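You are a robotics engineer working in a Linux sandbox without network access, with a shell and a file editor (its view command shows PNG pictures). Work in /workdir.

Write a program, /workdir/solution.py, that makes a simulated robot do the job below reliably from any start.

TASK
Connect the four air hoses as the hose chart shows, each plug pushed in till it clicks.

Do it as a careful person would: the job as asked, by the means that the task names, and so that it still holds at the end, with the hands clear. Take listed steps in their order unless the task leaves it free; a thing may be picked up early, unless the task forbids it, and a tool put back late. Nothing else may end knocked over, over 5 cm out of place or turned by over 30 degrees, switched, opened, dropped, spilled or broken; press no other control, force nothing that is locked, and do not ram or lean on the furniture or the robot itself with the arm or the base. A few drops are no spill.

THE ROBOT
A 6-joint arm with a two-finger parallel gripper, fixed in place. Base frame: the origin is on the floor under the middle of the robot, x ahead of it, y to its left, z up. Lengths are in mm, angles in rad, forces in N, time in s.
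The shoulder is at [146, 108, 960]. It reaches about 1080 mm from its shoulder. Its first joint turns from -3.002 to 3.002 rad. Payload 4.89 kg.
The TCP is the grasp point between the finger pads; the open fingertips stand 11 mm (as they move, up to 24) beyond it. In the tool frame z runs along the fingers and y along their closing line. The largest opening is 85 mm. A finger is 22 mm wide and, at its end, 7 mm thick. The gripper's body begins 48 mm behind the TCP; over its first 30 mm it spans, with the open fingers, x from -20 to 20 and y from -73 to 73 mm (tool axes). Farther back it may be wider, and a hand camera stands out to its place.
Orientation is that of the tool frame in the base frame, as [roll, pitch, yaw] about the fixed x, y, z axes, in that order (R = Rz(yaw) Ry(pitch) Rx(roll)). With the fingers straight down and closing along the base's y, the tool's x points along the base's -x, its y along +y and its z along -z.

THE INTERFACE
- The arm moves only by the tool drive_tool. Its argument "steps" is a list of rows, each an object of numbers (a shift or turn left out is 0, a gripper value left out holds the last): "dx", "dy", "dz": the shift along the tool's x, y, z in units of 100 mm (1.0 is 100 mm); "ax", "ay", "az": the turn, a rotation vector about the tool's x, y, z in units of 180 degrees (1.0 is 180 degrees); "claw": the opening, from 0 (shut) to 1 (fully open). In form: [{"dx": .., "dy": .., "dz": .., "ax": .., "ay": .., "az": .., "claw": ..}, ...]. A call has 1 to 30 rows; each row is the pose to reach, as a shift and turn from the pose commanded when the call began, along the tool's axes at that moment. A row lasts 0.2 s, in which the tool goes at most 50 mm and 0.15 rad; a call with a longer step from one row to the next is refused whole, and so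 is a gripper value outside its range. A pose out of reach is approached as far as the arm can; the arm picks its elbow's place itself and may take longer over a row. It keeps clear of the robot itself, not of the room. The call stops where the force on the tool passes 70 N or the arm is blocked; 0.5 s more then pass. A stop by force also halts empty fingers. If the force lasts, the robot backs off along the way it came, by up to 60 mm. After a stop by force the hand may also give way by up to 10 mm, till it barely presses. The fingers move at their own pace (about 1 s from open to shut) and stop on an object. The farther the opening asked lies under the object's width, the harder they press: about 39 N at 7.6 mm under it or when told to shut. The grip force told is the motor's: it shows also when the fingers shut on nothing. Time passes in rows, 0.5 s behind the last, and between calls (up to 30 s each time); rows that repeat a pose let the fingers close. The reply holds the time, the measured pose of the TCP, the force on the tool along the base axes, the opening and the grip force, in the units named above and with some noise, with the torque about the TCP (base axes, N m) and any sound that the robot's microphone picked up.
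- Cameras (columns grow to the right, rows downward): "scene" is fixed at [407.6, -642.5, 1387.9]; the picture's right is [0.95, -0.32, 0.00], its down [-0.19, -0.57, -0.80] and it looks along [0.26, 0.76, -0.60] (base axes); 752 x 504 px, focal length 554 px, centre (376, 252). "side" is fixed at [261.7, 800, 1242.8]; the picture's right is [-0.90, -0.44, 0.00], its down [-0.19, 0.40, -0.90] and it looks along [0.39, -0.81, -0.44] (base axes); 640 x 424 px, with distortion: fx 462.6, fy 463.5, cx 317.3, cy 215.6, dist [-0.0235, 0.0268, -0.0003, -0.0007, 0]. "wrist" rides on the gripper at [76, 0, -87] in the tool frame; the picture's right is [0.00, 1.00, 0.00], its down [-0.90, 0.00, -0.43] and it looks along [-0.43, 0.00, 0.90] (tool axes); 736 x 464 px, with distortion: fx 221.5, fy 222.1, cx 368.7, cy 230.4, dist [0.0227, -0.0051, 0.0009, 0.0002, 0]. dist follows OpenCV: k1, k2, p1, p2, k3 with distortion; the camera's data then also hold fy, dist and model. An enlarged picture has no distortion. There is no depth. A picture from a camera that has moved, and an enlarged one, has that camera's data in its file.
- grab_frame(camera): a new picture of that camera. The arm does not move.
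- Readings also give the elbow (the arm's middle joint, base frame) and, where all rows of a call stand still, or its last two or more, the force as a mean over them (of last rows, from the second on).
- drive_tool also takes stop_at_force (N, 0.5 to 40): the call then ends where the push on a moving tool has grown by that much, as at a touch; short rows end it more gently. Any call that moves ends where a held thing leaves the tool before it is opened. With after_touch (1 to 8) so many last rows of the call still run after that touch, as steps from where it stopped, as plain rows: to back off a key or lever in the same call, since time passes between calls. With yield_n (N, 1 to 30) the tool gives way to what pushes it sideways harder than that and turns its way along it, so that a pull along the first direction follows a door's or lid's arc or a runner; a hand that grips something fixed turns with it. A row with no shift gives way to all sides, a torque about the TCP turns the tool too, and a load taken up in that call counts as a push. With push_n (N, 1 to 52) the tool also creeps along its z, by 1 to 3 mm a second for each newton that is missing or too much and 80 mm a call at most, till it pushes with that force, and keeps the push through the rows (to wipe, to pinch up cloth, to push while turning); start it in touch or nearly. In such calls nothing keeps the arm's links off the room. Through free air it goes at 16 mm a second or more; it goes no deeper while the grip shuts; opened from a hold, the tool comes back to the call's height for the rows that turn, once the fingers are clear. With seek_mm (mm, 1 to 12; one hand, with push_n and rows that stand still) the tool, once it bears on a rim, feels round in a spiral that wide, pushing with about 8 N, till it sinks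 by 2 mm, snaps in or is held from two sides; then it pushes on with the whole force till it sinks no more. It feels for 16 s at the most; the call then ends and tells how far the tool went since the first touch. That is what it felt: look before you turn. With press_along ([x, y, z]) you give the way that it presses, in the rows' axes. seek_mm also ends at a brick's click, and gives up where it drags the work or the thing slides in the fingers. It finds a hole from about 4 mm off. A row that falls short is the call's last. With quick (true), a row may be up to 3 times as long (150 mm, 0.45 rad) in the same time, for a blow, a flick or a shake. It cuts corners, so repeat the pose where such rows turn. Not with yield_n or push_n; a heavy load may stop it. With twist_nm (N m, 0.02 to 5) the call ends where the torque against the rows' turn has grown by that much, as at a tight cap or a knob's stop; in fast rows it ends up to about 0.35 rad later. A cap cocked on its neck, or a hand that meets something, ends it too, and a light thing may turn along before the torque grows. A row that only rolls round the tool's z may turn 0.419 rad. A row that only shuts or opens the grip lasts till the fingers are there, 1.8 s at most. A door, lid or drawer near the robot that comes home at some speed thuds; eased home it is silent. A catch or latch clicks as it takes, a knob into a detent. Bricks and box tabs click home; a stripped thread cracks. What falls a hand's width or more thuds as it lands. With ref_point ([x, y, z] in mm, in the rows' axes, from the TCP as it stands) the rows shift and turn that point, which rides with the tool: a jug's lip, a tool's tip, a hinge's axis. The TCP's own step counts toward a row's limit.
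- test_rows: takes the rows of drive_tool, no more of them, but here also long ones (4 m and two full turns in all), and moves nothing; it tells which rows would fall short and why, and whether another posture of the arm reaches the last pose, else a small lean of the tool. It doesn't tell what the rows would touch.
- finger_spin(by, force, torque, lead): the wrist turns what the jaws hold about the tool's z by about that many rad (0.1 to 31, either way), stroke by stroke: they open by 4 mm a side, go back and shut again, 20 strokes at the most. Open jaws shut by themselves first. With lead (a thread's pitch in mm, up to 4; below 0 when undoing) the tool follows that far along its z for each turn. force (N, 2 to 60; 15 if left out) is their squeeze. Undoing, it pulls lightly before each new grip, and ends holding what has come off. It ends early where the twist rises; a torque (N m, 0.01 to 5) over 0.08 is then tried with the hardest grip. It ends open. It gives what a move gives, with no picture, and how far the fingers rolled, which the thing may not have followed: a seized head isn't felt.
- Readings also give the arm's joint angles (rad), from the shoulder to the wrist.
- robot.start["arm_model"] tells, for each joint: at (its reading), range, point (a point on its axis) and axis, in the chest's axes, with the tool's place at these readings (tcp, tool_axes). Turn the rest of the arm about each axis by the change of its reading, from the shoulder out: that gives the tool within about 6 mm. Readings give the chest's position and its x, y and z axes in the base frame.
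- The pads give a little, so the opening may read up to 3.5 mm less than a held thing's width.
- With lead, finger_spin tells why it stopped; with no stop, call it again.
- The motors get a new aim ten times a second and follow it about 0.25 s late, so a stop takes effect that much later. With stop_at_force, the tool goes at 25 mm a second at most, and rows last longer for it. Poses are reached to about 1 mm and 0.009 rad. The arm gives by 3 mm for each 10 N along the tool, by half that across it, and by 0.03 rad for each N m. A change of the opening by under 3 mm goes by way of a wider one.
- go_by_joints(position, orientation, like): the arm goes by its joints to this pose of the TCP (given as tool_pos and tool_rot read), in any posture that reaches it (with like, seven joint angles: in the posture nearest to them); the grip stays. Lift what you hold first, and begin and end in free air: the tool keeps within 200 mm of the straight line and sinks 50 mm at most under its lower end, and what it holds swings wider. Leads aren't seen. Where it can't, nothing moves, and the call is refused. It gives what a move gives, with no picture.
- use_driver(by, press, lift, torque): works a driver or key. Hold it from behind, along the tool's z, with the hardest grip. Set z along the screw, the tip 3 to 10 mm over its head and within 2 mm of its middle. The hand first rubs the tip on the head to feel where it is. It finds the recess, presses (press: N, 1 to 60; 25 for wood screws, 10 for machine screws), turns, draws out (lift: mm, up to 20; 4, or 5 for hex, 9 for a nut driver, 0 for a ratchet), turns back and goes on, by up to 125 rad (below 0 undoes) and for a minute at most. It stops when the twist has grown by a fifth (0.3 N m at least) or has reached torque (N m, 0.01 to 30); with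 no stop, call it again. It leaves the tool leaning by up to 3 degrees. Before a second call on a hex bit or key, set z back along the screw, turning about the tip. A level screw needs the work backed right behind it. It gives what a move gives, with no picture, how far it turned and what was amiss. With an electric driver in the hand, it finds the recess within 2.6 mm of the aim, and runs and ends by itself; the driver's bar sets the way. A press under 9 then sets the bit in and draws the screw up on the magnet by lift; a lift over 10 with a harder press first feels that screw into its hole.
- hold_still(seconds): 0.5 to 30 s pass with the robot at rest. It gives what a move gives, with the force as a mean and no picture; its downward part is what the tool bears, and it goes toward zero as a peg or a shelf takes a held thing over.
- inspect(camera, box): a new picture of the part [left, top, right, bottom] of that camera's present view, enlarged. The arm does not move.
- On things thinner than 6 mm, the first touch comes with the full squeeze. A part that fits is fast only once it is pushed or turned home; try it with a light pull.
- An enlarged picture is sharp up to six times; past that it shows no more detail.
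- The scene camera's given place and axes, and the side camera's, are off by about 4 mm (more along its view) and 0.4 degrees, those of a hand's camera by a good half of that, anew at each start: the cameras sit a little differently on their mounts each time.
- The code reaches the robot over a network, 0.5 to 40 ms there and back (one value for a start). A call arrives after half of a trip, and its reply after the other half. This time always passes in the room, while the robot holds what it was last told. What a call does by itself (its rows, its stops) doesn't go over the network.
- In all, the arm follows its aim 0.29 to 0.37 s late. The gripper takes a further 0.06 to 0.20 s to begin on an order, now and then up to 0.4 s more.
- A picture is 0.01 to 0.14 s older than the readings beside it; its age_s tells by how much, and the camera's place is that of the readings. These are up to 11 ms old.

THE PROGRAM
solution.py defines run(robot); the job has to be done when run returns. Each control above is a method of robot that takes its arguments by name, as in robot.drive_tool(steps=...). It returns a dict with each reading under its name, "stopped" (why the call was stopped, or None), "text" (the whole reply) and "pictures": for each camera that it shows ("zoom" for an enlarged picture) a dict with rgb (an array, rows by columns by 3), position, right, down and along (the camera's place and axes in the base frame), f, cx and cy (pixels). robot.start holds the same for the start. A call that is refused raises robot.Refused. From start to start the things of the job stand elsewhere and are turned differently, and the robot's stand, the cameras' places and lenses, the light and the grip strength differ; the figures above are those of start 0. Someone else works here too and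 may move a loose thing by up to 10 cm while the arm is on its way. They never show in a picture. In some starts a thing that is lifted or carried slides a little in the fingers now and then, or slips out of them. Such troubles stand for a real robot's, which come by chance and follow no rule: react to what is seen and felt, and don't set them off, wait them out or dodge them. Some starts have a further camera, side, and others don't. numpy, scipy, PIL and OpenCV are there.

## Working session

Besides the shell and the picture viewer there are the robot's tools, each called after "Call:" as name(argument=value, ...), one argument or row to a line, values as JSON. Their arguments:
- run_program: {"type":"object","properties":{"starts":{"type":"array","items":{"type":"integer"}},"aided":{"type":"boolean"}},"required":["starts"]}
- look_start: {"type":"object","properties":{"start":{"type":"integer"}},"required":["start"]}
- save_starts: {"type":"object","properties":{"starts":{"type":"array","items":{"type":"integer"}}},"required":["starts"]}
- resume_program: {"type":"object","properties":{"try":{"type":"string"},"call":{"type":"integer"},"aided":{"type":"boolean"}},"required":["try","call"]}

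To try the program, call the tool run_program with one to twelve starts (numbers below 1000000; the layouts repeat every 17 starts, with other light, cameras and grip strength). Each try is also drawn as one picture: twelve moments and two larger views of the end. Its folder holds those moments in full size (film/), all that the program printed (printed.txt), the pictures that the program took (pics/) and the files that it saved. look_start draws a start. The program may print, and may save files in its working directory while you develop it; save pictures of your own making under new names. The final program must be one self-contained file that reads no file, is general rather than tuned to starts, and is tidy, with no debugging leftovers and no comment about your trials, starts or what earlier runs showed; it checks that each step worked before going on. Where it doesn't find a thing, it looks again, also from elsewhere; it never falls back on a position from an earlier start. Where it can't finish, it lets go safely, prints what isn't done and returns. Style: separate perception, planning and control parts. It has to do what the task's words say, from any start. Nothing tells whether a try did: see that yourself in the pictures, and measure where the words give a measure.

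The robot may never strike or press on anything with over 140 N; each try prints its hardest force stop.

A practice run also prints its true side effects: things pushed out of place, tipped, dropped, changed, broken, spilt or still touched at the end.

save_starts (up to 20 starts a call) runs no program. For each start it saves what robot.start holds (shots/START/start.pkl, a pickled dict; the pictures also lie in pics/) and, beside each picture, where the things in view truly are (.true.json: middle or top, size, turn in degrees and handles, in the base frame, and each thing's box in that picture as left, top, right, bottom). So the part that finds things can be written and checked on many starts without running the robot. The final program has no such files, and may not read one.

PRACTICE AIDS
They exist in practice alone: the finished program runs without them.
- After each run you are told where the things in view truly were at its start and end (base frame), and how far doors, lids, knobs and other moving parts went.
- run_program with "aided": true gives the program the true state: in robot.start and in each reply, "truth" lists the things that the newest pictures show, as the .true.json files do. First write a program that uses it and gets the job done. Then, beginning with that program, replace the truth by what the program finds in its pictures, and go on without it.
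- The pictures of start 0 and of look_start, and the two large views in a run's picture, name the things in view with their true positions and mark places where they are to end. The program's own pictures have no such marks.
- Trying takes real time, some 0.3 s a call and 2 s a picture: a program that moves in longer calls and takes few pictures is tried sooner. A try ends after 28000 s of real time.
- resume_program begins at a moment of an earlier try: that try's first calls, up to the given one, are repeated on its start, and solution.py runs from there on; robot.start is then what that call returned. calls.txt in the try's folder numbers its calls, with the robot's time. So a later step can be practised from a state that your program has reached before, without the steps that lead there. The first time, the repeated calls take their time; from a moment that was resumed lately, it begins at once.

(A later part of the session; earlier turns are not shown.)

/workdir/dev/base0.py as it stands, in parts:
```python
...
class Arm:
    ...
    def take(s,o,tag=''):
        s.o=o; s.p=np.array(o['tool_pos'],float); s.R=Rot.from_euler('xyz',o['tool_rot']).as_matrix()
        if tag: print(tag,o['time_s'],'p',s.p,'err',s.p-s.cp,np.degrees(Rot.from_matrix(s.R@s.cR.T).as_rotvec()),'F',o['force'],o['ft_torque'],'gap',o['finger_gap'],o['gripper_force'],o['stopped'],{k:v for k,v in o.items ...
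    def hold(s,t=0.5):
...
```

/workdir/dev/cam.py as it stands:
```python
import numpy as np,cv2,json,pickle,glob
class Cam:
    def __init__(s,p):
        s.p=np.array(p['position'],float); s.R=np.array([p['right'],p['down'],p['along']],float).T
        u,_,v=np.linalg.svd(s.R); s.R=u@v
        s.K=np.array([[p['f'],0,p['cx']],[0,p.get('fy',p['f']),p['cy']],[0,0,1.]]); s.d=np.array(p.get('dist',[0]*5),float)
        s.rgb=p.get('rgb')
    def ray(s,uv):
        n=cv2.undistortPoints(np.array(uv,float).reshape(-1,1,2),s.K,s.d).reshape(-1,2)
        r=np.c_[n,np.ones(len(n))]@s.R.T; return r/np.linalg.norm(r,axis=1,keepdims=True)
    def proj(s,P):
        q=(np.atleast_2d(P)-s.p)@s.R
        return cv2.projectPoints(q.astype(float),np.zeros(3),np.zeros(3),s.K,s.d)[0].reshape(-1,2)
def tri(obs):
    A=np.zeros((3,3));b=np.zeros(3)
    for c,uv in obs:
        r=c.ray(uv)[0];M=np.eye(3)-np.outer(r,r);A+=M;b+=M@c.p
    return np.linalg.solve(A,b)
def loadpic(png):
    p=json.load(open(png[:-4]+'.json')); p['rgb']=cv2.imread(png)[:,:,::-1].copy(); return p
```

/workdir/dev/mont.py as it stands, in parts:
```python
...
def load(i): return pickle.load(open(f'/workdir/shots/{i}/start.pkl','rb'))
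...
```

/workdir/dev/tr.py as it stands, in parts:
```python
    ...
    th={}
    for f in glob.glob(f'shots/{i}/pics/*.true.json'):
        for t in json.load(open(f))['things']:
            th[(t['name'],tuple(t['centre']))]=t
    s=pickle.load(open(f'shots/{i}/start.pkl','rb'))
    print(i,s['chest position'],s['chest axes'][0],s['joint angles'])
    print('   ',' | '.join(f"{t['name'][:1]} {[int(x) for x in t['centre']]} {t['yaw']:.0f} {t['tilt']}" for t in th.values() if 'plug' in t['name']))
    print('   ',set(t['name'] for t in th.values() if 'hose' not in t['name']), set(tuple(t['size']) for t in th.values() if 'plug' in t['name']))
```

```bash
cd /workdir; cat > dev/tr2.py <<'E'
import json,glob,pickle,cv2,numpy as np
ims=[]
for i in [17, 18, 19, 20, 34, 51, 1000, 1001, 1002, 50003, 50004, 50005, 777777, 777778, 900000, 900001, 900002, 123456]:
    th={}
    for f in glob.glob(f'shots/{i}/pics/*.true.json'):
        for t in json.load(open(f))['things']:
            th[(t['name'],tuple(t['centre']))]=t
    s=pickle.load(open(f'shots/{i}/start.pkl','rb'))
    print(i,i%17,list(s['pictures']),s['tool_pos'],s['pictures']['wrist']['f'],s['pictures']['wrist']['rgb'].shape,' | '.join(f"{t['name'][:1]} {[int(x) for x in t['centre']]} {t['yaw']:.0f}" for t in list(th.values())[:6] if 'plug' in t['name']))
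    im=cv2.resize(s['pictures']['scene']['rgb'][:,:,::-1],(400,268),interpolation=cv2.INTER_AREA); cv2.putText(im,str(i),(5,20),0,.6,(0,255,255),2); ims.append(im)
ims+= [ims[0]*0]*2
cv2.imwrite('dev/s.jpg',np.vstack([np.hstack(ims[k:k+4]) for k in range(0,20,4)]))
E
python3 dev/tr2.py
```

```text
17 0 ['scene', 'wrist', 'side'] [617.9, 97.2, 1052.5] 221.5 (464, 736, 3) b [570, 382, 748] -61 | b [629, 277, 748] -61 | y [674, 84, 748] -120 | y [637, -8, 749] -111
18 1 ['scene', 'wrist', 'side'] [560.3, -11.3, 1120.7] 221.5 (464, 736, 3) b [639, 470, 748] -117 | b [585, 363, 748] -117 | y [650, 304, 748] -99 | y [630, 185, 748] -99
19 2 ['scene', 'wrist', 'side'] [366.8, 299.8, 1089.3] 221.5 (464, 736, 3) b [541, 461, 748] -91 | b [535, 326, 749] -99 | y [617, 392, 748] -92 | y [614, 272, 748] -90
20 3 ['scene', 'wrist', 'side'] [395.0, 490.5, 1060.8] 221.5 (464, 736, 3) b [663, 411, 748] -104 | b [635, 294, 748] -104 | y [725, 141, 748] -120 | y [691, 31, 749] -116
34 0 ['scene', 'wrist', 'side'] [559.3, 39.0, 1066.3] 221.5 (464, 736, 3) b [571, 382, 748] -61 | b [629, 277, 748] -61 | y [675, 84, 748] -120 | y [637, -8, 749] -111
51 0 ['scene', 'wrist', 'side'] [419.3, 208.4, 1030.1] 221.5 (464, 736, 3) b [571, 382, 748] -61 | b [629, 277, 748] -61 | y [675, 84, 748] -120 | y [637, -8, 749] -111
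1000 14 ['scene', 'wrist', 'side'] [379.6, 262.5, 1086.4] 221.5 (464, 736, 3) b [619, 570, 748] -67 | b [666, 459, 748] -67 | y [701, 408, 748] -80 | y [718, 289, 748] -80
1001 15 ['scene', 'wrist', 'side'] [528.5, 186.8, 1101.5] 221.5 (464, 736, 3) b [724, 414, 748] -83 | b [739, 295, 748] -83 | y [729, 229, 748] -92 | y [725, 109, 748] -92
1002 16 ['scene', 'wrist', 'side'] [559.7, 113.2, 1079.3] 221.5 (464, 736, 3) b [660, 594, 748] -67 | b [707, 484, 748] -67 | y [680, 385, 748] -65 | y [715, 268, 748] -65
50003 6 ['scene', 'wrist', 'side'] [534.9, -128.9, 1013.1] 221.5 (464, 736, 3) b [715, 545, 748] -87 | b [722, 425, 748] -87 | y [750, 340, 748] -90 | y [750, 220, 748] -90
50004 7 ['scene', 'wrist', 'side'] [560.5, 217.2, 1078.8] 221.5 (464, 736, 3) b [729, 321, 748] -124 | b [662, 221, 748] -124 | y [677, 129, 749] -57 | y [741, 9, 749] -68
50005 8 ['scene', 'wrist', 'side'] [382.6, 351.0, 1116.8] 221.5 (464, 736, 3) b [659, 509, 748] -70 | b [701, 396, 748] -70 | y [638, 288, 748] -101 | y [615, 171, 748] -101
777777 10 ['scene', 'wrist', 'side'] [444.9, -151.8, 1062.9] 221.5 (464, 736, 3) b [613, 559, 748] -86 | b [622, 439, 748] -86 | y [669, 376, 748] -83 | y [685, 257, 748] -83
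777778 11 ['scene', 'wrist', 'side'] [415.2, 322.5, 1083.4] 221.5 (464, 736, 3) b [804, 439, 748] -119 | b [745, 334, 748] -119 | y [748, 219, 748] -74 | y [764, 109, 748] -71
900000 3 ['scene', 'wrist', 'side'] [546.2, -126.8, 1101.5] 221.5 (464, 736, 3) b [663, 411, 748] -104 | b [635, 294, 748] -104 | y [725, 141, 748] -120 | y [691, 31, 749] -116
900001 4 ['scene', 'wrist', 'side'] [425.0, -260.9, 1052.4] 221.5 (464, 736, 3) b [649, 418, 748] -102 | b [625, 301, 748] -102 | y [641, 180, 748] -113 | y [565, 50, 749] -128
900002 5 ['scene', 'wrist', 'side'] [358.2, 274.8, 1049.3] 221.5 (464, 736, 3) b [685, 404, 748] -96 | b [672, 287, 749] -96 | y [765, 326, 748] -78 | y [790, 208, 748] -78
123456 2 ['scene', 'wrist', 'side'] [478.1, 214.4, 1055.5] 221.5 (464, 736, 3) b [541, 461, 748] -91 | b [535, 326, 749] -99 | y [617, 392, 748] -92 | y [614, 272, 748] -90
```

View /workdir/dev/s.jpg

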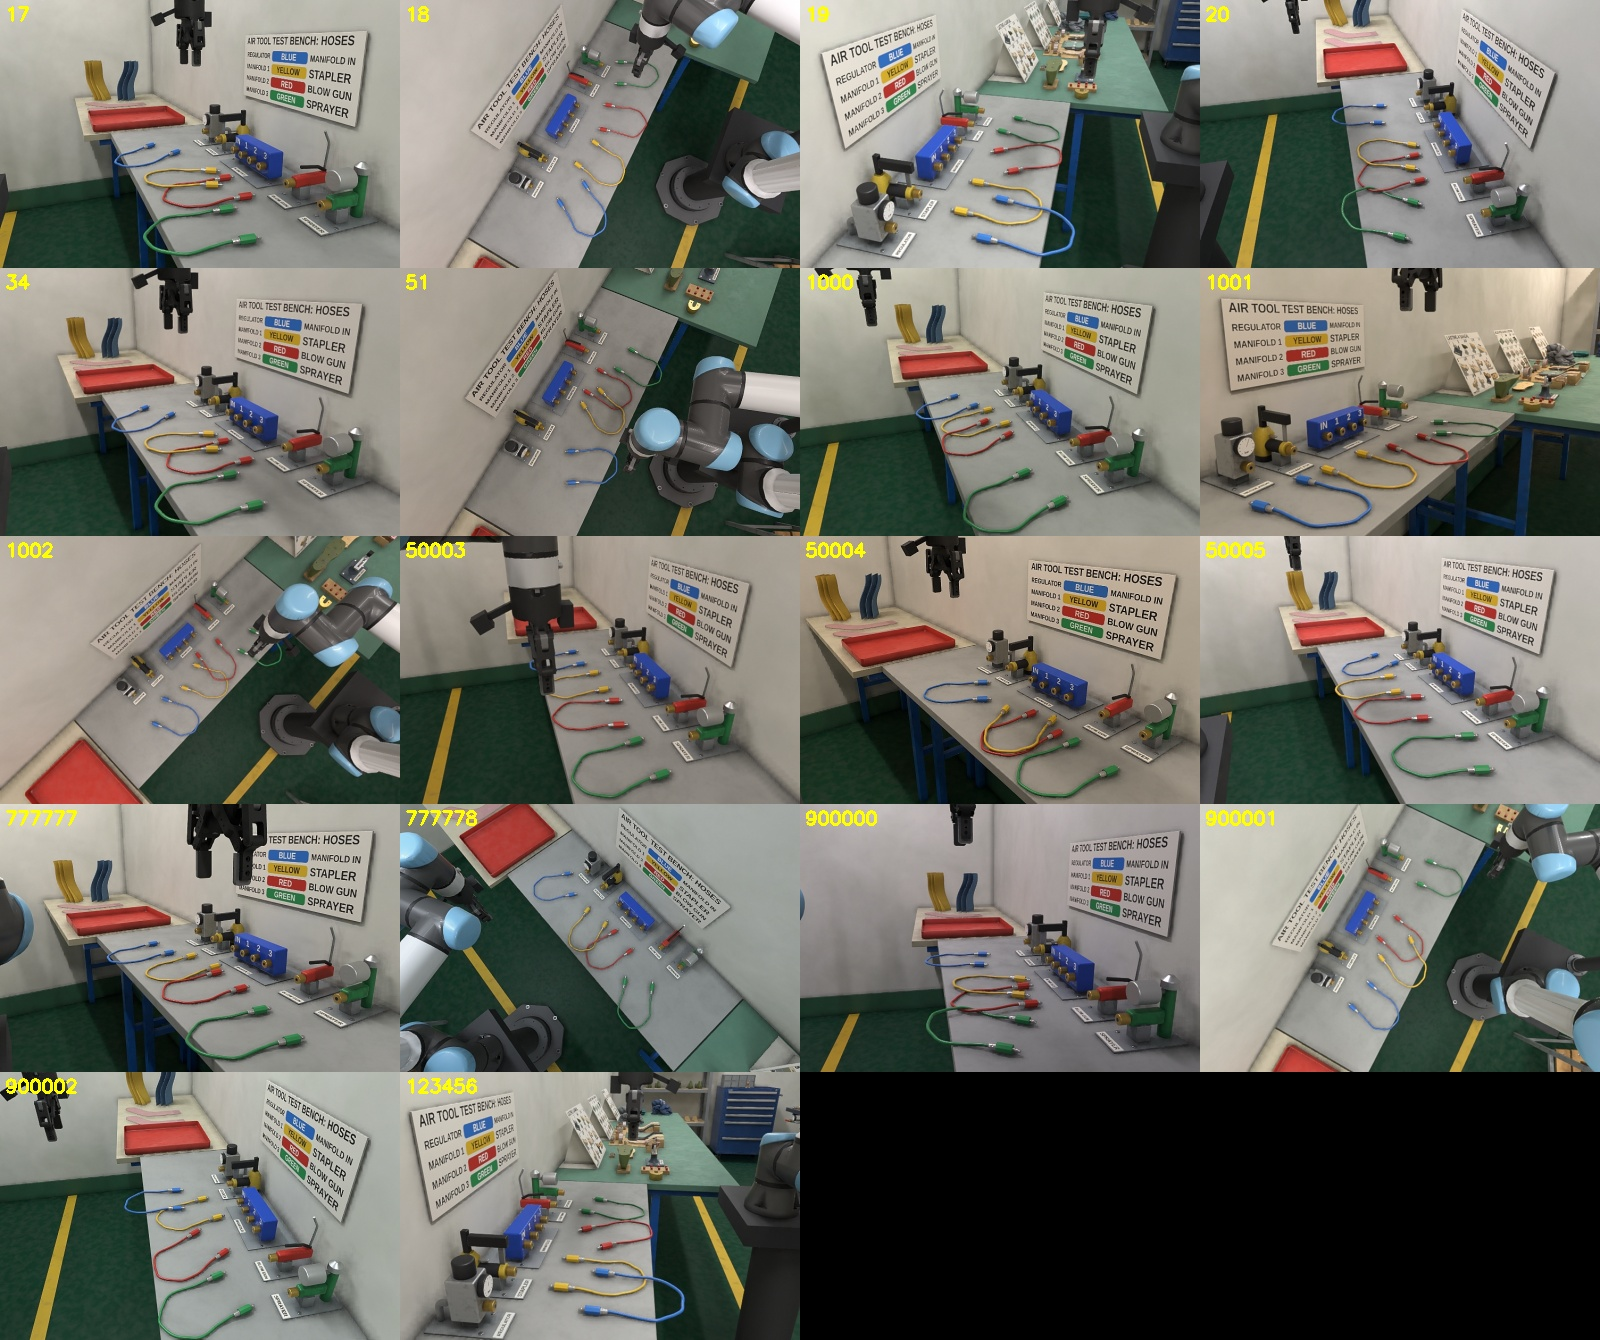

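```bash
cd /workdir/dev; cat > col.py <<'E'
from cam import *
import os
for i in sorted(map(int,os.listdir('../shots'))):
    s=pickle.load(open(f'../shots/{i}/start.pkl','rb'))['pictures']['wrist'];c=Cam(s);im=s['rgb']
    th=json.load(open(f'../shots/{i}/pics/000_wrist.true.json'))['things']
    hsv=cv2.cvtColor(im.astype(np.float32)/255,cv2.COLOR_RGB2HSV)
    out={}
    for t in th:
        if 'plug' in t['name']:
            u,v=np.round(c.proj(np.array(t['centre'],float))[0]).astype(int)
            if 0<=u<736 and 0<=v<464 and hsv[v,u,1]>.3: out[t['name'][0]]=hsv[v,u]
    g=im[(hsv[...,1]<.2)&(hsv[...,2]>.3)]
    m=(hsv[...,0]>221)&(hsv[...,0]<250)&(hsv[...,1]>.55)&(hsv[...,2]>.25)
    print(i,np.median(g,0),' '.join(f'{k}:{v[0]:.0f},{v[1]:.2f},{v[2]:.2f}' for k,v in out.items()),'| man',m.sum(),np.round(np.median(hsv[m],0),2) if m.any() else '')
E
python3 col.py
```

```text
0 [180. 178. 167.] b:215,0.57,0.85 y:49,0.64,0.96 r:4,0.70,0.82 g:134,0.57,0.53 | man 1616 [226.53   0.69   0.68]
1 [161. 154. 139.] b:214,0.61,0.76 y:43,0.78,0.81 r:5,0.70,0.56 g:129,0.54,0.43 | man 2560 [225.71   0.71   0.64]
2 [155. 157. 154.] b:216,0.70,0.68 y:46,0.75,0.74 r:3,0.66,0.54 g:140,0.60,0.43 | man 1166 [226.39   0.73   0.67]
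3 [163. 154. 149.] b:218,0.61,0.77 y:43,0.67,0.93 r:4,0.75,0.80 g:138,0.53,0.60 | man 1446 [227.7    0.71   0.66]
4 [150. 153. 148.] b:215,0.70,0.80 y:48,0.73,0.84 r:4,0.72,0.61 g:139,0.56,0.37 | man 3084 [225.75   0.76   0.61]
5 [190. 194. 185.] b:213,0.67,0.96 y:51,0.68,0.99 r:4,0.70,0.92 g:139,0.57,0.70 | man 1025 [226.15   0.69   0.55]
6 [183. 179. 164.] b:213,0.57,0.81 y:48,0.68,1.00 r:4,0.69,0.83 g:134,0.59,0.50 | man 1240 [226.15   0.67   0.57]
7 [158. 144. 129.] b:214,0.61,0.69 y:40,0.82,0.69 r:6,0.79,0.57 g:126,0.52,0.38 | man 2974 [226.09   0.7    0.53]
8 [196. 202. 198.] b:210,0.62,0.95 y:62,0.42,0.93 r:4,0.67,0.83 g:140,0.62,0.62 | man 1736 [226.05   0.69   0.67]
9 [155. 159. 161.] b:216,0.68,0.73 y:48,0.66,0.89 r:3,0.70,0.73 g:144,0.62,0.55 | man 1529 [226.91   0.71   0.5 ]
10 [147. 148. 139.] b:214,0.72,0.42 y:46,0.74,0.69 r:4,0.73,0.63 g:137,0.58,0.54 | man 2602 [225.45   0.72   0.58]
11 [152. 155. 150.] b:215,0.64,0.76 y:47,0.71,0.83 r:3,0.70,0.72 g:140,0.59,0.55 | man 513 [225.85   0.71   0.51]
12 [165. 160. 143.] b:213,0.64,0.64 y:45,0.77,0.89 r:5,0.73,0.76 g:131,0.59,0.46 | man 1817 [225.     0.71   0.58]
13 [181. 179. 171.] b:214,0.68,0.92 y:48,0.72,0.98 r:4,0.72,0.87 g:137,0.61,0.56 | man 1274 [226.3    0.7    0.65]
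14 [152. 143. 134.] b:216,0.65,0.56 y:42,0.81,0.79 r:5,0.76,0.72 g:134,0.55,0.47 | man 1470 [227.56   0.69   0.55]
15 [177. 180. 171.] b:214,0.69,0.85 y:47,0.72,0.94 r:4,0.67,0.83 g:136,0.53,0.60 | man 89 [227.32   0.63   0.38]
16 [191. 184. 171.] b:215,0.57,0.81 y:46,0.77,0.98 r:5,0.72,0.90 g:133,0.52,0.64 | man 1039 [227.27   0.68   0.5 ]
17 [166. 170. 167.] b:214,0.70,0.83 y:46,0.75,0.84 r:3,0.69,0.60 g:140,0.62,0.35 | man 3229 [225.67   0.74   0.69]
18 [164. 160. 156.] b:216,0.65,0.86 y:44,0.71,0.95 r:3,0.70,0.80 g:139,0.54,0.49 | man 1272 [227.1    0.71   0.61]
19 [201. 204. 202.] b:211,0.65,1.00 y:55,0.60,1.00 r:3,0.66,0.93 g:142,0.60,0.67 | man 2018 [226.09   0.73   0.85]
20 [193. 186. 178.] b:214,0.67,0.95 y:48,0.71,1.00 r:5,0.73,0.70 g:135,0.55,0.52 | man 69 [228.17   0.61   0.58]
34 [164. 154. 141.] b:215,0.64,0.79 y:42,0.79,0.88 r:4,0.76,0.64 g:133,0.57,0.46 | man 2540 [226.67   0.72   0.62]
51 [159. 158. 154.] b:215,0.70,0.78 y:46,0.72,0.80 r:3,0.75,0.68 g:139,0.60,0.52 | man 2120 [227.14   0.72   0.53]
1000 [193. 193. 181.] b:212,0.64,0.95 y:52,0.60,0.99 r:5,0.69,0.95 g:137,0.56,0.72 | man 1688 [225.6    0.7    0.69]
1001 [154. 149. 136.] b:213,0.67,0.71 y:44,0.79,0.80 r:4,0.76,0.56 g:131,0.49,0.43 | man 1630 [225.71   0.71   0.6 ]
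1002 [138. 134. 128.] b:216,0.72,0.64 y:44,0.77,0.76 r:4,0.73,0.62 g:137,0.55,0.43 | man 1623 [226.67   0.74   0.56]
50003 [128. 122. 116.] b:216,0.72,0.46 y:43,0.76,0.70 r:3,0.68,0.63 g:134,0.57,0.41 | man 131 [228.     0.66   0.27]
50004 [156. 152. 142.] b:214,0.68,0.73 y:43,0.78,0.62 r:5,0.76,0.47 g:133,0.57,0.40 | man 2068 [225.64   0.73   0.58]
50005 [191. 200. 201.] b:213,0.67,1.00 y:49,0.70,0.94 r:3,0.68,0.77 g:143,0.58,0.59 | man 1377 [225.71   0.73   0.81]
123456 [169. 169. 165.] b:215,0.67,0.88 y:47,0.74,0.91 r:3,0.68,0.71 g:139,0.57,0.53 | man 2639 [226.21   0.74   0.71]
777777 [160. 159. 154.] b:216,0.67,0.54 y:43,0.82,0.60 r:4,0.70,0.67 g:139,0.60,0.55 | man 529 [227.06   0.68   0.5 ]
777778 [191. 189. 181.] b:214,0.63,0.95 y:49,0.70,1.00 r:3,0.71,0.86 g:139,0.58,0.52 | man 1011 [226.49   0.7    0.64]
900000 [137. 138. 141.] b:217,0.69,0.67 y:44,0.64,0.75 r:2,0.69,0.65 g:142,0.59,0.49 | man 903 [227.26   0.72   0.51]
900001 [186. 181. 170.] b:215,0.67,0.69 y:48,0.69,1.00 r:4,0.67,0.86 g:136,0.58,0.67 | man 363 [227.08   0.64   0.56]
900002 [200. 212. 208.] b:210,0.62,1.00 y:58,0.56,0.96 r:2,0.57,0.92 g:142,0.59,0.24 | man 1019 [225.98   0.7    0.61]
```

```bash
cd /workdir; cat > dev/base1.py <<'E'
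import numpy as np, cv2
from scipy.spatial.transform import Rotation as Rot
np.set_printoptions(precision=2,suppress=True,linewidth=150)
UP=np.array([0,0,1.])
def frame(yaw=0,tilt=0):
    return (Rot.from_euler('z',yaw,degrees=True)*Rot.from_euler('y',-tilt,degrees=True)).as_matrix()@np.diag([-1.,1,-1])
class View:
    def __init__(s,p):
        s.p=np.array(p['position'],float); R=np.array([p['right'],p['down'],p['along']],float).T
        u,_,v=np.linalg.svd(R); s.R=u@v
        s.K=np.array([[p['f'],0,p['cx']],[0,p.get('fy',p['f']),p['cy']],[0,0,1.]]); s.d=np.array(p.get('dist',[0]*5),float)
        s.rgb=p['rgb']; s.hsv=cv2.cvtColor(s.rgb.astype(np.float32)/255,cv2.COLOR_RGB2HSV)
    def ray(s,uv):
        n=cv2.undistortPoints(np.array(uv,float).reshape(-1,1,2),s.K,s.d).reshape(-1,2)
        r=np.c_[n,np.ones(len(n))]@s.R.T; return r/np.linalg.norm(r,axis=1,keepdims=True)
def tri(obs):
    A=np.zeros((3,3));b=np.zeros(3)
    for c,uv in obs:
        r=c.ray(uv)[0];M=np.eye(3)-np.outer(r,r);A+=M;b+=M@c.p
    return np.linalg.solve(A,b)
def manifold(v):
    h=v.hsv; m=((h[...,0]>221)&(h[...,0]<250)&(h[...,1]>.55)&(h[...,2]>.25)).astype(np.uint8)
    m=cv2.morphologyEx(m,cv2.MORPH_OPEN,np.ones((3,3)));m=cv2.morphologyEx(m,cv2.MORPH_CLOSE,np.ones((7,7)))
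    n,l,st,c=cv2.connectedComponentsWithStats(m); k=1+np.argmax(st[1:,4]); return c[k]
class Arm:
    def __init__(s,robot):
        s.r=robot; s.take(robot.start)
    def take(s,o,tag='',p=None,R=None):
        s.o=o; s.p=np.array(o['tool_pos'],float); s.R=Rot.from_euler('xyz',o['tool_rot']).as_matrix()
        if tag: print(tag,o['time_s'],'p',s.p,'err',*((s.p-p,np.degrees(Rot.from_matrix(s.R@R.T).as_rotvec())) if p is not None else ()),'F',o['force'],o['ft_torque'],'gap',o['finger_gap'],o['stopped'],{k:v for k,v in o.items() if k not in ('stopped', 'text', 'time_s', 'tool_pos', 'tool_rot', 'force', 'ft_torque', 'finger_gap', 'gripper_force', 'joint angles', 'elbow', "joints allow a turn about the tool's z of", 'chest position', 'chest axes', 'truth', 'pictures')})
    def hold(s,t=0.5):
        s.take(s.r.hold_still(seconds=t),'hold')
    def go(s,p,R,claw=None,step=40,rest=1,**kw):
        p=np.array(p,float)
        d=s.R.T@(p-s.p); w=Rot.from_matrix(s.R.T@R).as_rotvec()
        n=int(max(1,np.ceil(np.linalg.norm(d)/step),np.ceil(np.linalg.norm(w)/0.12)))
        rows=[]
        for k in list(range(1,n+1))+[n]*rest:
            a=d*k/n/100;b=w*k/n/np.pi
            row=dict(dx=a[0],dy=a[1],dz=a[2],ax=b[0],ay=b[1],az=b[2])
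            if claw is not None: row['claw']=claw
            rows.append({k:float(v) for k,v in row.items()})
        o=s.r.drive_tool(steps=rows,**kw); s.take(o,'go',p,R)
        return o
    def shift(s,d,n=1,rest=1,claw=None,**kw):
        d=s.R.T@np.array(d,float)
        rows=[dict(zip(('dx','dy','dz'),map(float,d*k/n/100))) for k in list(range(1,n+1))+[n]*rest]
        if claw is not None:
            for r in rows:r['claw']=claw
        o=s.r.drive_tool(steps=rows,**kw); s.take(o,'shift'); return o
    def look(s,box=None):
        return View(s.r.grab_frame(camera='wrist')['pictures']['wrist'] if box is None else s.r.inspect(camera='wrist',box=box)['pictures']['zoom'])
E
cat dev/base1.py > solution.py; cat >> solution.py <<'E'
def run(robot):
    a=Arm(robot)
    obs=[]
    for y in (-20,300):
        a.go([580,y,1000],frame(0,28)); v=a.look(); obs.append((v,manifold(v)))
    M=tri(obs); print('manifold',M)
    for dy,yaw,tilt,back,up in ((300,20,28,70,70),(230,-15,10,50,95),(110,15,28,70,70),(0,0,10,50,95),(-110,-15,28,70,70),(-230,15,10,50,95),(-300,-20,28,70,70)):
        R=frame(yaw,tilt)
        a.go(M+[-30-back,dy,up],R,rest=2); a.look([188,100,548,290])
    for dy in (-200,200):
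        a.go(M+[-170,dy,170],frame(0,0),rest=2); a.look(); a.look([128,0,608,290])
E
```

```text
(no output)
```

Call:
run_program(
  starts=[0,2,7,8,9,16],
  aided=true,
)

```text
start 0: the program ran to its end; ended at 25 s after 24 calls; force stops 0; side effects: none; picture: runs/005_start0/film.png
truly, at the start (base frame, mm): blue air hose middle [500.0, 274.0, 744.0]; blue hose plug middle [570.0, 382.0, 748.0], turned -61.0 degrees; blue hose plug middle [629.0, 277.0, 748.0], turned -61.0 degrees; yellow air hose middle [552.0, 86.0, 746.0]; yellow hose plug middle [674.0, 84.0, 748.0], turned -120.0 degrees; yellow hose plug middle [637.0, -8.0, 749.0], turned -111.0 degrees; red air hose middle [571.0, -29.0, 744.0]; red hose plug middle [687.0, 23.0, 748.0], turned -94.0 degrees; red hose plug middle [683.0, -97.0, 748.0], turned -94.0 degrees; green air hose middle [493.0, -182.0, 744.0]; green hose plug middle [613.0, -136.0, 748.0], turned -97.0 degrees; green hose plug middle [599.0, -255.0, 748.0], turned -97.0 degrees
truly, at the end (base frame, mm): blue air hose middle [500.0, 274.0, 744.0]; blue hose plug middle [570.0, 382.0, 748.0], turned -61.0 degrees; blue hose plug middle [629.0, 277.0, 748.0], turned -61.0 degrees; yellow air hose middle [552.0, 86.0, 746.0]; yellow hose plug middle [674.0, 84.0, 748.0], turned -120.0 degrees; yellow hose plug middle [637.0, -8.0, 749.0], turned -111.0 degrees; red air hose middle [571.0, -29.0, 744.0]; red hose plug middle [687.0, 23.0, 748.0], turned -94.0 degrees; red hose plug middle [683.0, -97.0, 748.0], turned -94.0 degrees; green air hose middle [493.0, -182.0, 744.0]; green hose plug middle [613.0, -136.0, 748.0], turned -97.0 degrees; green hose plug middle [599.0, -255.0,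 748.0], turned -97.0 degrees
go 1.9 p [ 582.   -23.  1000.5] err [ 2.  -3.   0.5] [-0.18  0.33 -0.3 ] F [0.2, 0.2, 0.6] [0.02, 0.0, -0.02] gap 85.4 None {}
go 4.6 p [ 579.9  302.  1003.2] err [-0.1  2.   3.2] [ 0.03 -0.42  0.11] F [0.0, 0.3, -0.7] [0.02, 0.01, -0.01] gap 85.4 None {}
manifold [801.48  50.07 799.4 ]
go 6.7 p [695.6 351.6 865.9] err [-5.88  1.53 -3.5 ] [-0.02 -0.03  0.3 ] F [0.1, 0.3, 1.1] [-0.01, 0.02, 0.04] gap 85.4 None {'mean force': [0.65, 0.45, -0.29]}
go 8.9 p [723.7 277.4 894.9] err [ 2.22 -2.67  0.5 ] [ 0.31 -0.05 -0.05] F [-0.1, -0.2, 0.2] [0.02, 0.0, 0.02] gap 85.4 None {'mean force': [-0.16, -0.25, 0.01]}
go 11.2 p [702.4 161.8 868.6] err [ 0.92  1.73 -0.8 ] [-0.43  0.1  -0.22] F [0.5, 0.6, -0.1] [0.0, -0.01, 0.04] gap 85.4 None {'mean force': [0.07, -0.23, 0.17]}
go 13.1 p [722.1  50.7 893.2] err [ 0.62  0.63 -1.2 ] [0.32 0.2  0.38] F [-0.3, 0.2, 0.3] [0.03, -0.02, 0.0] gap 85.4 None {'mean force': [-0.16, -0.55, -0.26]}
go 15.0 p [701.5 -59.8 872.6] err [0.02 0.13 3.2 ] [-0.07 -0.18 -0.51] F [-0.4, 0.1, -0.2] [-0.01, 0.0, 0.02] gap 85.4 None {'mean force': [-0.06, -0.48, 0.19]}
go 17.3 p [ 720.  -181.   895.7] err [-1.48 -1.07  1.3 ] [0.03 0.22 0.23] F [-0.8, -0.2, 0.1] [-0.04, -0.02, 0.02] gap 85.4 None {'mean force': [-0.06, -0.36, -0.07]}
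go 19.6 p [ 701.8 -248.9  866.4] err [ 0.32  1.03 -3.  ] [-0.02 -0.44 -0.02] F [0.5, 0.5, 0.4] [0.0, -0.01, 0.0] gap 85.4 None {'mean force': [0.12, -0.36, 0.04]}
go 21.9 p [ 633.3 -149.4  971.9] err [1.82 0.53 2.5 ] [0.03 0.29 0.21] F [0.0, 0.0, 0.6] [0.01, -0.02, -0.02] gap 85.4 None {'mean force': [-0.12, 0.5, 0.39]}
go 25.0 p [629.9 253.1 965.9] err [-1.58  3.03 -3.5 ] [ 0.03 -0.29 -0.26] F [0.4, 0.6, 0.2] [0.01, -0.03, 0.02] gap 85.4 None {'mean force': [0.06, 0.73, 0.22]}

start 2: the program ran to its end; ended at 27 s after 24 calls; force stops 0; side effects: none; picture: runs/005_start2/film.png
truly, at the start (base frame, mm): blue air hose middle [424.0, 403.0, 746.0]; blue hose plug middle [541.0, 461.0, 748.0], turned -91.0 degrees; blue hose plug middle [535.0, 326.0, 749.0], turned -99.0 degrees; yellow air hose middle [502.0, 334.0, 744.0]; yellow hose plug middle [617.0, 392.0, 748.0], turned -92.0 degrees; yellow hose plug middle [614.0, 272.0, 748.0], turned -90.0 degrees; red air hose middle [477.0, 82.0, 744.0]; red hose plug middle [537.0, 196.0, 748.0], turned -56.0 degrees; red hose plug middle [605.0, 97.0, 748.0], turned -56.0 degrees; green air hose middle [499.0, -62.0, 744.0]; green hose plug middle [624.0, -34.0, 748.0], turned -105.0 degrees; green hose plug middle [593.0, -150.0, 748.0], turned -105.0 degrees
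truly, at the end (base frame, mm): blue air hose middle [424.0, 403.0, 746.0]; blue hose plug middle [541.0, 461.0, 748.0], turned -91.0 degrees; blue hose plug middle [535.0, 326.0, 749.0], turned -99.0 degrees; yellow air hose middle [502.0, 334.0, 744.0]; yellow hose plug middle [617.0, 392.0, 748.0], turned -92.0 degrees; yellow hose plug middle [614.0, 272.0, 748.0], turned -90.0 degrees; red air hose middle [477.0, 82.0, 744.0]; red hose plug middle [537.0, 196.0, 748.0], turned -56.0 degrees; red hose plug middle [605.0, 97.0, 748.0], turned -56.0 degrees; green air hose middle [499.0, -62.0, 744.0]; green hose plug middle [624.0, -34.0, 748.0], turned -105.0 degrees; green hose plug middle [593.0, -150.0, 748.0], turned -105.0 degrees
go 3.3 p [577.8 -20.1 999.6] err [-2.2 -0.1 -0.4] [ 0.03 -0.07 -0.01] F [-1.4, 0.4, -0.1] [0.02, -0.02, 0.0] gap 85.1 None {}
go 6.0 p [ 581.6  300.1 1000.5] err [1.6 0.1 0.5] [-0.08 -0.07  0.05] F [-0.9, 0.1, -0.8] [0.0, -0.02, -0.04] gap 85.1 None {}
manifold [747.86 198.79 799.78]
go 8.5 p [646.5 498.  868.9] err [-1.36 -0.79 -0.88] [0.14 0.15 0.01] F [-0.7, 0.4, 0.1] [0.02, 0.02, -0.03] gap 85.1 None {'mean force': [0.33, 0.92, -0.2]}
go 10.8 p [669.7 429.4 895.2] err [1.84 0.61 0.42] [-0.36 -0.11 -0.27] F [1.0, -0.5, 0.5] [0.0, 0.02, 0.01] gap 85.1 None {'mean force': [0.12, -0.41, 0.22]}
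go 13.0 p [647.7 307.5 869.8] err [-0.16 -1.29  0.02] [0.25 0.17 0.25] F [-0.6, 0.4, 0.4] [-0.03, 0.04, 0.04] gap 85.1 None {'mean force': [-0.15, -0.29, 0.51]}
go 14.9 p [668.8 198.7 894.5] err [ 0.94 -0.09 -0.28] [ 0.03 -0.2   0.1 ] F [-1.1, -0.5, 0.1] [-0.01, -0.03, 0.01] gap 85.1 None {'mean force': [0.01, -0.38, -0.13]}
go 16.8 p [647.3  90.2 871. ] err [-0.56  1.41  1.22] [ 0.17  0.11 -0.15] F [-0.4, 0.0, -0.2] [-0.02, 0.0, 0.0] gap 85.1 None {'mean force': [-0.32, -0.4, 0.57]}
go 19.0 p [667.9 -31.2 893.8] err [ 0.04  0.01 -0.98] [-0.09  0.01  0.09] F [-0.4, 0.5, -0.5] [0.0, -0.02, 0.01] gap 85.1 None {'mean force': [-0.22, -0.56, -0.05]}
go 21.3 p [ 647.1 -101.   870.8] err [-0.76  0.21  1.02] [-0.09 -0.17  0.01] F [0.1, 0.1, 0.9] [0.01, 0.01, -0.02] gap 85.1 None {'mean force': [-0.07, -0.22, 0.33]}
go 23.6 p [577.3  -1.5 969.4] err [-0.56 -0.29 -0.38] [ 0.21  0.29 -0.03] F [0.5, -0.1, 1.0] [0.02, 0.01, 0.01] gap 85.1 None {'mean force': [-0.8, 0.65, 0.01]}
go 26.9 p [579.2 399.3 968.9] err [ 1.34  0.51 -0.88] [-0.09 -0.29 -0.09] F [-0.8, 0.7, -0.3] [0.02, 0.0, 0.02] gap 85.1 None {'mean force': [0.0, 0.74, 0.02]}

start 7: the program ran to its end; ended at 25 s after 24 calls; force stops 0; side effects: none; picture: runs/005_start7/film.png
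truly, at the start (base frame, mm): blue air hose middle [601.0, 335.0, 744.0]; blue hose plug middle [729.0, 321.0, 748.0], turned -124.0 degrees; blue hose plug middle [662.0, 221.0, 748.0], turned -124.0 degrees; yellow air hose middle [608.0, 16.0, 749.0]; yellow hose plug middle [677.0, 129.0, 749.0], turned -57.0 degrees; yellow hose plug middle [741.0, 9.0, 749.0], turned -68.0 degrees; red air hose middle [598.0, 19.0, 744.0]; red hose plug middle [719.0, 71.0, 748.0], turned -92.0 degrees; red hose plug middle [704.0, -42.0, 748.0], turned -89.0 degrees; green air hose middle [589.0, -136.0, 744.0]; green hose plug middle [710.0, -92.0, 748.0], turned -98.0 degrees; green hose plug middle [694.0, -211.0, 748.0], turned -98.0 degrees
truly, at the end (base frame, mm): blue air hose middle [601.0, 335.0, 744.0]; blue hose plug middle [729.0, 321.0, 748.0], turned -124.0 degrees; blue hose plug middle [662.0, 221.0, 748.0], turned -124.0 degrees; yellow air hose middle [608.0, 16.0, 749.0]; yellow hose plug middle [677.0, 129.0, 749.0], turned -57.0 degrees; yellow hose plug middle [741.0, 9.0, 749.0], turned -68.0 degrees; red air hose middle [598.0, 19.0, 744.0]; red hose plug middle [719.0, 71.0, 748.0], turned -92.0 degrees; red hose plug middle [704.0, -42.0, 748.0], turned -89.0 degrees; green air hose middle [589.0, -136.0, 744.0]; green hose plug middle [710.0, -92.0, 748.0], turned -98.0 degrees; green hose plug middle [694.0, -211.0, 748.0], turned -98.0 degrees
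go 1.9 p [ 579.4  -19.8 1001. ] err [-0.6  0.2  1. ] [-0.18 -0.07 -0.13] F [0.6, -0.6, -0.3] [-0.02, 0.03, 0.03] gap 85.6 None {}
go 4.3 p [ 578.6  299.7 1000.8] err [-1.4 -0.3  0.8] [-0.08  0.21  0.16] F [0.5, 0.6, 0.3] [0.0, -0.01, 0.01] gap 85.6 None {}
manifold [845.89 100.4  800.99]
go 6.6 p [747.2 401.9 871.2] err [1.31 1.5  0.21] [ 0.07 -0.11  0.1 ] F [0.8, -0.1, 1.0] [-0.02, 0.0, 0.0] gap 85.6 None {'mean force': [0.47, 0.83, -0.2]}
go 8.8 p [765.8 328.9 895.4] err [-0.09 -1.5  -0.59] [-0.01  0.04 -0.22] F [-0.4, 0.1, -0.2] [0.0, -0.01, 0.0] gap 85.6 None {'mean force': [0.16, -0.13, -0.05]}
go 11.1 p [746.1 210.9 871. ] err [0.21 0.5  0.01] [-0.03 -0.2   0.17] F [1.0, -0.4, -0.6] [0.0, -0.04, -0.02] gap 85.6 None {'mean force': [-0.22, -0.57, 0.25]}
go 12.9 p [765.1  99.8 895.8] err [-0.79 -0.6  -0.19] [0.09 0.2  0.05] F [0.7, 0.2, 0.0] [-0.02, -0.02, -0.03] gap 85.6 None {'mean force': [0.09, -0.21, -0.21]}
go 14.8 p [746.1 -10.  870.8] err [ 0.21 -0.4  -0.19] [-0.05  0.11 -0.26] F [-0.1, 0.3, -0.2] [0.03, -0.02, 0.03] gap 85.6 None {'mean force': [0.03, -0.51, 0.29]}
go 17.0 p [ 765.6 -128.7  896.4] err [-0.29  0.9   0.41] [ 0.01 -0.38  0.2 ] F [0.2, -0.6, -1.4] [-0.01, 0.0, 0.0] gap 85.6 None {'mean force': [-0.23, -0.42, -0.32]}
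go 19.2 p [ 745.6 -199.6  869.6] err [-0.29 -0.   -1.39] [ 0.04  0.21 -0.1 ] F [-0.3, -0.1, 0.3] [0.01, -0.02, 0.03] gap 85.6 None {'mean force': [-0.21, -0.26, 0.07]}
go 21.3 p [676.3 -99.6 971.4] err [ 0.41 -0.    0.41] [-0.03 -0.    0.02] F [0.1, -1.4, -0.6] [-0.02, -0.01, -0.01] gap 85.6 None {'mean force': [-0.87, 0.42, 0.15]}
go 24.6 p [677.  300.2 971.3] err [ 1.11 -0.2   0.31] [-0.03 -0.    0.02] F [0.1, 0.5, 0.1] [0.0, 0.02, -0.03] gap 85.6 None {'mean force': [0.03, 0.55, 0.14]}

start 8: the program ran to its end; ended at 27 s after 24 calls; force stops 0; side effects: none; picture: runs/005_start8/film.png
truly, at the start (base frame, mm): blue air hose middle [573.0, 413.0, 744.0]; blue hose plug middle [659.0, 509.0, 748.0], turned -70.0 degrees; blue hose plug middle [701.0, 396.0, 748.0], turned -70.0 degrees; yellow air hose middle [515.0, 251.0, 744.0]; yellow hose plug middle [638.0, 288.0, 748.0], turned -101.0 degrees; yellow hose plug middle [615.0, 171.0, 748.0], turned -101.0 degrees; red air hose middle [532.0, 92.0, 744.0]; red hose plug middle [659.0, 115.0, 748.0], turned -108.0 degrees; red hose plug middle [623.0, 1.0, 748.0], turned -107.0 degrees; green air hose middle [558.0, -131.0, 744.0]; green hose plug middle [685.0, -114.0, 748.0], turned -110.0 degrees; green hose plug middle [644.0, -227.0, 748.0], turned -110.0 degrees
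truly, at the end (base frame, mm): blue air hose middle [573.0, 413.0, 744.0]; blue hose plug middle [659.0, 509.0, 748.0], turned -70.0 degrees; blue hose plug middle [701.0, 396.0, 748.0], turned -70.0 degrees; yellow air hose middle [515.0, 251.0, 744.0]; yellow hose plug middle [638.0, 288.0, 748.0], turned -101.0 degrees; yellow hose plug middle [615.0, 171.0, 748.0], turned -101.0 degrees; red air hose middle [532.0, 92.0, 744.0]; red hose plug middle [659.0, 115.0, 748.0], turned -108.0 degrees; red hose plug middle [623.0, 1.0, 748.0], turned -107.0 degrees; green air hose middle [558.0, -131.0, 744.0]; green hose plug middle [685.0, -114.0, 748.0], turned -110.0 degrees; green hose plug middle [644.0, -227.0, 748.0], turned -110.0 degrees
go 3.3 p [ 581.4  -20.3 1000. ] err [ 1.4 -0.3  0. ] [-0.18  0.04 -0.13] F [-0.2, 0.9, -0.5] [0.01, 0.0, -0.02] gap 85.0 None {}
go 6.0 p [ 577.6  299.1 1000.7] err [-2.4 -0.9  0.7] [ 0.03 -0.13  0.22] F [0.1, -1.0, -0.3] [0.05, 0.02, 0.01] gap 85.0 None {}
manifold [791.11 154.31 803.84]
go 8.4 p [690.8 456.2 872.7] err [-0.31  1.89 -1.14] [0.23 0.19 0.07] F [0.1, 0.1, -0.2] [-0.02, 0.0, -0.01] gap 85.0 None {'mean force': [0.65, 0.87, -0.17]}
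go 10.7 p [711.2 384.2 900.6] err [ 0.09 -0.11  1.76] [ 0.03 -0.22 -0.32] F [-0.2, -0.7, 0.1] [0.01, 0.0, 0.01] gap 85.0 None {'mean force': [-0.19, -0.13, -0.14]}
go 13.0 p [692.7 263.9 874.7] err [ 1.59 -0.41  0.86] [-0.26  0.27  0.12] F [-0.7, -0.8, 0.2] [0.0, -0.01, -0.01] gap 85.0 None {'mean force': [-0.29, -0.16, -0.1]}
go 15.0 p [709.6 152.8 899.4] err [-1.51 -1.51  0.56] [ 0.09 -0.14  0.22] F [0.4, 0.6, 0.3] [-0.03, 0.05, 0.02] gap 85.0 None {'mean force': [-0.32, -0.56, -0.17]}
go 16.9 p [691.4  45.8 875. ] err [0.29 1.49 1.16] [ 0.06 -0.09 -0.23] F [0.0, 0.0, -0.9] [-0.02, 0.0, -0.02] gap 85.0 None {'mean force': [0.05, -0.45, 0.29]}
go 19.2 p [710.9 -77.6 896.6] err [-0.21 -1.91 -2.24] [ 0.31  0.06 -0.13] F [0.8, -0.5, -0.1] [0.01, 0.01, 0.02] gap 85.0 None {'mean force': [-0.26, -0.19, -0.41]}
go 21.6 p [ 691.1 -144.6  874.4] err [-0.01  1.09  0.56] [-0.29  0.03  0.05] F [-0.4, -0.4, -0.7] [0.03, 0.03, 0.02] gap 85.0 None {'mean force': [-0.5, -0.16, 0.47]}
go 23.7 p [622.3 -44.1 971.8] err [ 1.19  1.59 -2.04] [-0.09  0.17  0.21] F [-0.4, 0.7, 0.7] [-0.02, 0.0, 0.0] gap 85.0 None {'mean force': [-0.75, 0.46, 0.4]}
go 26.9 p [619.5 352.7 974.4] err [-1.61 -1.61  0.56] [ 0.09 -0.11  0.09] F [0.1, -0.3, 0.6] [0.0, -0.04, 0.01] gap 85.0 None {'mean force': [0.19, 0.92, 0.01]}

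start 9: the program ran to its end; ended at 26 s after 24 calls; force stops 0; side effects: none; picture: runs/005_start9/film.png
truly, at the start (base frame, mm): blue air hose middle [671.0, 289.0, 744.0]; blue hose plug middle [729.0, 405.0, 748.0], turned -54.0 degrees; blue hose plug middle [799.0, 307.0, 748.0], turned -54.0 degrees; yellow air hose middle [703.0, 70.0, 744.0]; yellow hose plug middle [768.0, 180.0, 748.0], turned -61.0 degrees; yellow hose plug middle [832.0, 78.0, 748.0], turned -57.0 degrees; red air hose middle [685.0, -94.0, 744.0]; red hose plug middle [777.0, -20.0, 748.0], turned -80.0 degrees; red hose plug middle [811.0, -103.0, 748.0], turned -69.0 degrees; green air hose middle [711.0, -257.0, 744.0]; green hose plug middle [807.0, -171.0, 748.0], turned -76.0 degrees; green hose plug middle [836.0, -288.0, 748.0], turned -76.0 degrees
truly, at the end (base frame, mm): blue air hose middle [671.0, 289.0, 744.0]; blue hose plug middle [729.0, 405.0, 748.0], turned -54.0 degrees; blue hose plug middle [799.0, 307.0, 748.0], turned -54.0 degrees; yellow air hose middle [703.0, 70.0, 744.0]; yellow hose plug middle [768.0, 180.0, 748.0], turned -61.0 degrees; yellow hose plug middle [832.0, 78.0, 748.0], turned -57.0 degrees; red air hose middle [685.0, -94.0, 744.0]; red hose plug middle [777.0, -20.0, 748.0], turned -80.0 degrees; red hose plug middle [811.0, -103.0, 748.0], turned -69.0 degrees; green air hose middle [711.0, -257.0, 744.0]; green hose plug middle [807.0, -171.0, 748.0], turned -76.0 degrees; green hose plug middle [836.0, -288.0, 748.0], turned -76.0 degrees
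go 1.9 p [580.1 -21.  998.5] err [ 0.1 -1.  -1.5] [-0.18  0.1  -0.01] F [-0.7, 0.0, 0.0] [0.05, 0.02, -0.02] gap 85.2 None {}
go 4.6 p [ 581.6  301.1 1003.3] err [1.6 1.1 3.3] [ 0.08 -0.13 -0.16] F [-0.2, -0.7, 0.6] [-0.03, 0.03, -0.02] gap 85.2 None {}
manifold [941.08  52.01 799.51]
go 7.2 p [841.5 353.  866.8] err [ 0.42  0.99 -2.71] [0.32 0.1  0.26] F [0.3, -0.6, -0.1] [-0.01, -0.02, 0.0] gap 85.2 None {'mean force': [0.97, 0.44, -0.14]}
go 9.7 p [860.  281.2 897. ] err [-1.08 -0.81  2.49] [-0.28 -0.25 -0.08] F [0.6, 0.7, 0.1] [0.0, 0.02, 0.02] gap 85.2 None {'mean force': [-0.35, -0.03, 0.12]}
go 11.9 p [839.9 162.9 869.6] err [-1.18  0.89  0.09] [0.02 0.23 0.03] F [0.5, -0.2, -0.3] [0.02, 0.0, 0.04] gap 85.2 None {'mean force': [-0.23, -0.25, 0.13]}
go 13.8 p [861.   50.8 894.6] err [-0.08 -1.21  0.09] [-0.09 -0.08 -0.11] F [0.3, -0.1, -0.4] [0.04, 0.02, 0.02] gap 85.2 None {'mean force': [-0.29, -0.53, 0.05]}
go 15.6 p [841.6 -59.  869.3] err [ 0.52 -1.01 -0.21] [ 0.32 -0.1  -0.04] F [0.9, -0.8, -0.7] [-0.01, 0.0, -0.02] gap 85.2 None {'mean force': [-0.13, -0.51, 0.1]}
go 17.9 p [ 860.8 -176.5  895.3] err [-0.28  1.49  0.79] [0.01 0.09 0.34] F [0.8, 0.4, 0.2] [-0.01, -0.01, 0.0] gap 85.2 None {'mean force': [0.06, -0.19, 0.27]}
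go 20.2 p [ 840.5 -246.5  868.6] err [-0.58  1.49 -0.91] [-0.3   0.15 -0.26] F [-0.3, 0.6, -0.7] [0.0, -0.03, 0.03] gap 85.2 None {'mean force': [-0.31, -0.26, 0.47]}
go 22.3 p [ 770.7 -148.9  970. ] err [-0.38 -0.91  0.49] [ 0.09 -0.23 -0.02] F [0.4, 0.5, 1.0] [0.0, -0.04, 0.01] gap 85.2 None {'mean force': [-0.66, 0.6, 0.42]}
go 25.6 p [773.3 251.9 968. ] err [ 2.22 -0.11 -1.51] [ 0.21  0.23 -0.09] F [-0.1, 0.7, -0.2] [-0.01, -0.01, 0.02] gap 85.2 None {'mean force': [0.36, 0.7, 0.17]}

start 16: the program ran to its end; ended at 27 s after 24 calls; force stops 0; side effects: none; picture: runs/005_start16/film.png
truly, at the start (base frame, mm): blue air hose middle [578.0, 495.0, 744.0]; blue hose plug middle [660.0, 594.0, 748.0], turned -67.0 degrees; blue hose plug middle [707.0, 484.0, 748.0], turned -67.0 degrees; yellow air hose middle [593.0, 281.0, 744.0]; yellow hose plug middle [680.0, 385.0, 748.0], turned -65.0 degrees; yellow hose plug middle [715.0, 268.0, 748.0], turned -65.0 degrees; red air hose middle [621.0, 189.0, 748.0]; red hose plug middle [744.0, 228.0, 750.0], turned -100.0 degrees; red hose plug middle [723.0, 110.0, 748.0], turned -99.0 degrees; green air hose middle [511.0, -21.0, 742.0]; green hose plug middle [607.0, 66.0, 748.0], turned -76.0 degrees; green hose plug middle [637.0, -50.0, 748.0], turned -75.0 degrees
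truly, at the end (base frame, mm): blue air hose middle [578.0, 495.0, 744.0]; blue hose plug middle [660.0, 594.0, 748.0], turned -67.0 degrees; blue hose plug middle [707.0, 484.0, 748.0], turned -67.0 degrees; yellow air hose middle [593.0, 281.0, 744.0]; yellow hose plug middle [680.0, 385.0, 748.0], turned -65.0 degrees; yellow hose plug middle [715.0, 268.0, 748.0], turned -65.0 degrees; red air hose middle [621.0, 189.0, 748.0]; red hose plug middle [744.0, 228.0, 750.0], turned -100.0 degrees; red hose plug middle [723.0, 110.0, 748.0], turned -99.0 degrees; green air hose middle [511.0, -21.0, 742.0]; green hose plug middle [607.0, 66.0, 748.0], turned -76.0 degrees; green hose plug middle [637.0, -50.0, 748.0], turned -75.0 degrees
go 3.0 p [ 580.4  -20.4 1000.4] err [ 0.4 -0.4  0.4] [-0.08 -0.13 -0.07] F [-0.6, 0.0, -0.7] [-0.01, -0.01, 0.01] gap 85.1 None {}
go 5.7 p [ 579.3  300.1 1000.5] err [-0.7  0.1  0.5] [-0.18 -0.13 -0.12] F [-0.4, 0.1, 0.7] [0.0, 0.0, -0.01] gap 85.1 None {}
manifold [857.05 251.15 797.58]
go 8.7 p [756.4 552.2 867.7] err [-0.65  1.05  0.12] [0.19 0.3  0.07] F [0.4, -0.4, 0.5] [0.03, 0.01, 0.01] gap 85.1 None {'mean force': [0.75, 0.73, -0.1]}
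go 11.0 p [776.4 481.1 892.9] err [-0.65 -0.05  0.32] [0.11 0.06 0.14] F [1.2, 0.4, -0.6] [-0.03, 0.04, 0.0] gap 85.1 None {'mean force': [-0.14, -0.27, 0.35]}
go 13.4 p [757.  361.1 867. ] err [-0.05 -0.05 -0.58] [-0.1  -0.34 -0.28] F [0.5, 0.0, -0.4] [-0.02, 0.0, 0.0] gap 85.1 None {'mean force': [-0.29, -0.22, 0.08]}
go 15.3 p [778.8 251.4 893.4] err [1.75 0.25 0.82] [-0.09  0.03  0.08] F [-0.4, -0.2, -0.3] [-0.02, -0.02, 0.0] gap 85.1 None {'mean force': [-0.04, -0.37, -0.2]}
go 17.2 p [756.4 141.4 867.5] err [-0.65  0.25 -0.08] [ 0.17 -0.06  0.28] F [0.1, 0.7, 0.0] [-0.05, 0.01, -0.04] gap 85.1 None {'mean force': [-0.07, -0.21, 0.5]}
go 19.6 p [775.8  21.  892.5] err [-1.25 -0.15 -0.08] [-0.04  0.08 -0.3 ] F [0.4, 0.2, -0.8] [0.01, 0.02, 0.01] gap 85.1 None {'mean force': [-0.11, -0.32, 0.11]}
go 21.9 p [757.3 -49.7 866.7] err [ 0.25 -0.85 -0.88] [0.06 0.08 0.21] F [1.1, -0.3, 0.1] [0.01, -0.03, 0.01] gap 85.1 None {'mean force': [-0.2, -0.3, -0.03]}
go 24.0 p [688.3  50.9 968.6] err [ 1.25 -0.25  1.02] [-0.09  0.   -0.21] F [-0.2, -0.7, -0.6] [-0.04, 0.02, -0.03] gap 85.1 None {'mean force': [-1.03, 0.35, -0.01]}
go 27.4 p [685.3 452.6 967.3] err [-1.75  1.45 -0.28] [ 0.03 -0.11  0.26] F [0.7, 1.0, 0.2] [-0.02, -0.03, -0.01] gap 85.1 None {'mean force': [0.06, 0.88, -0.14]}
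```

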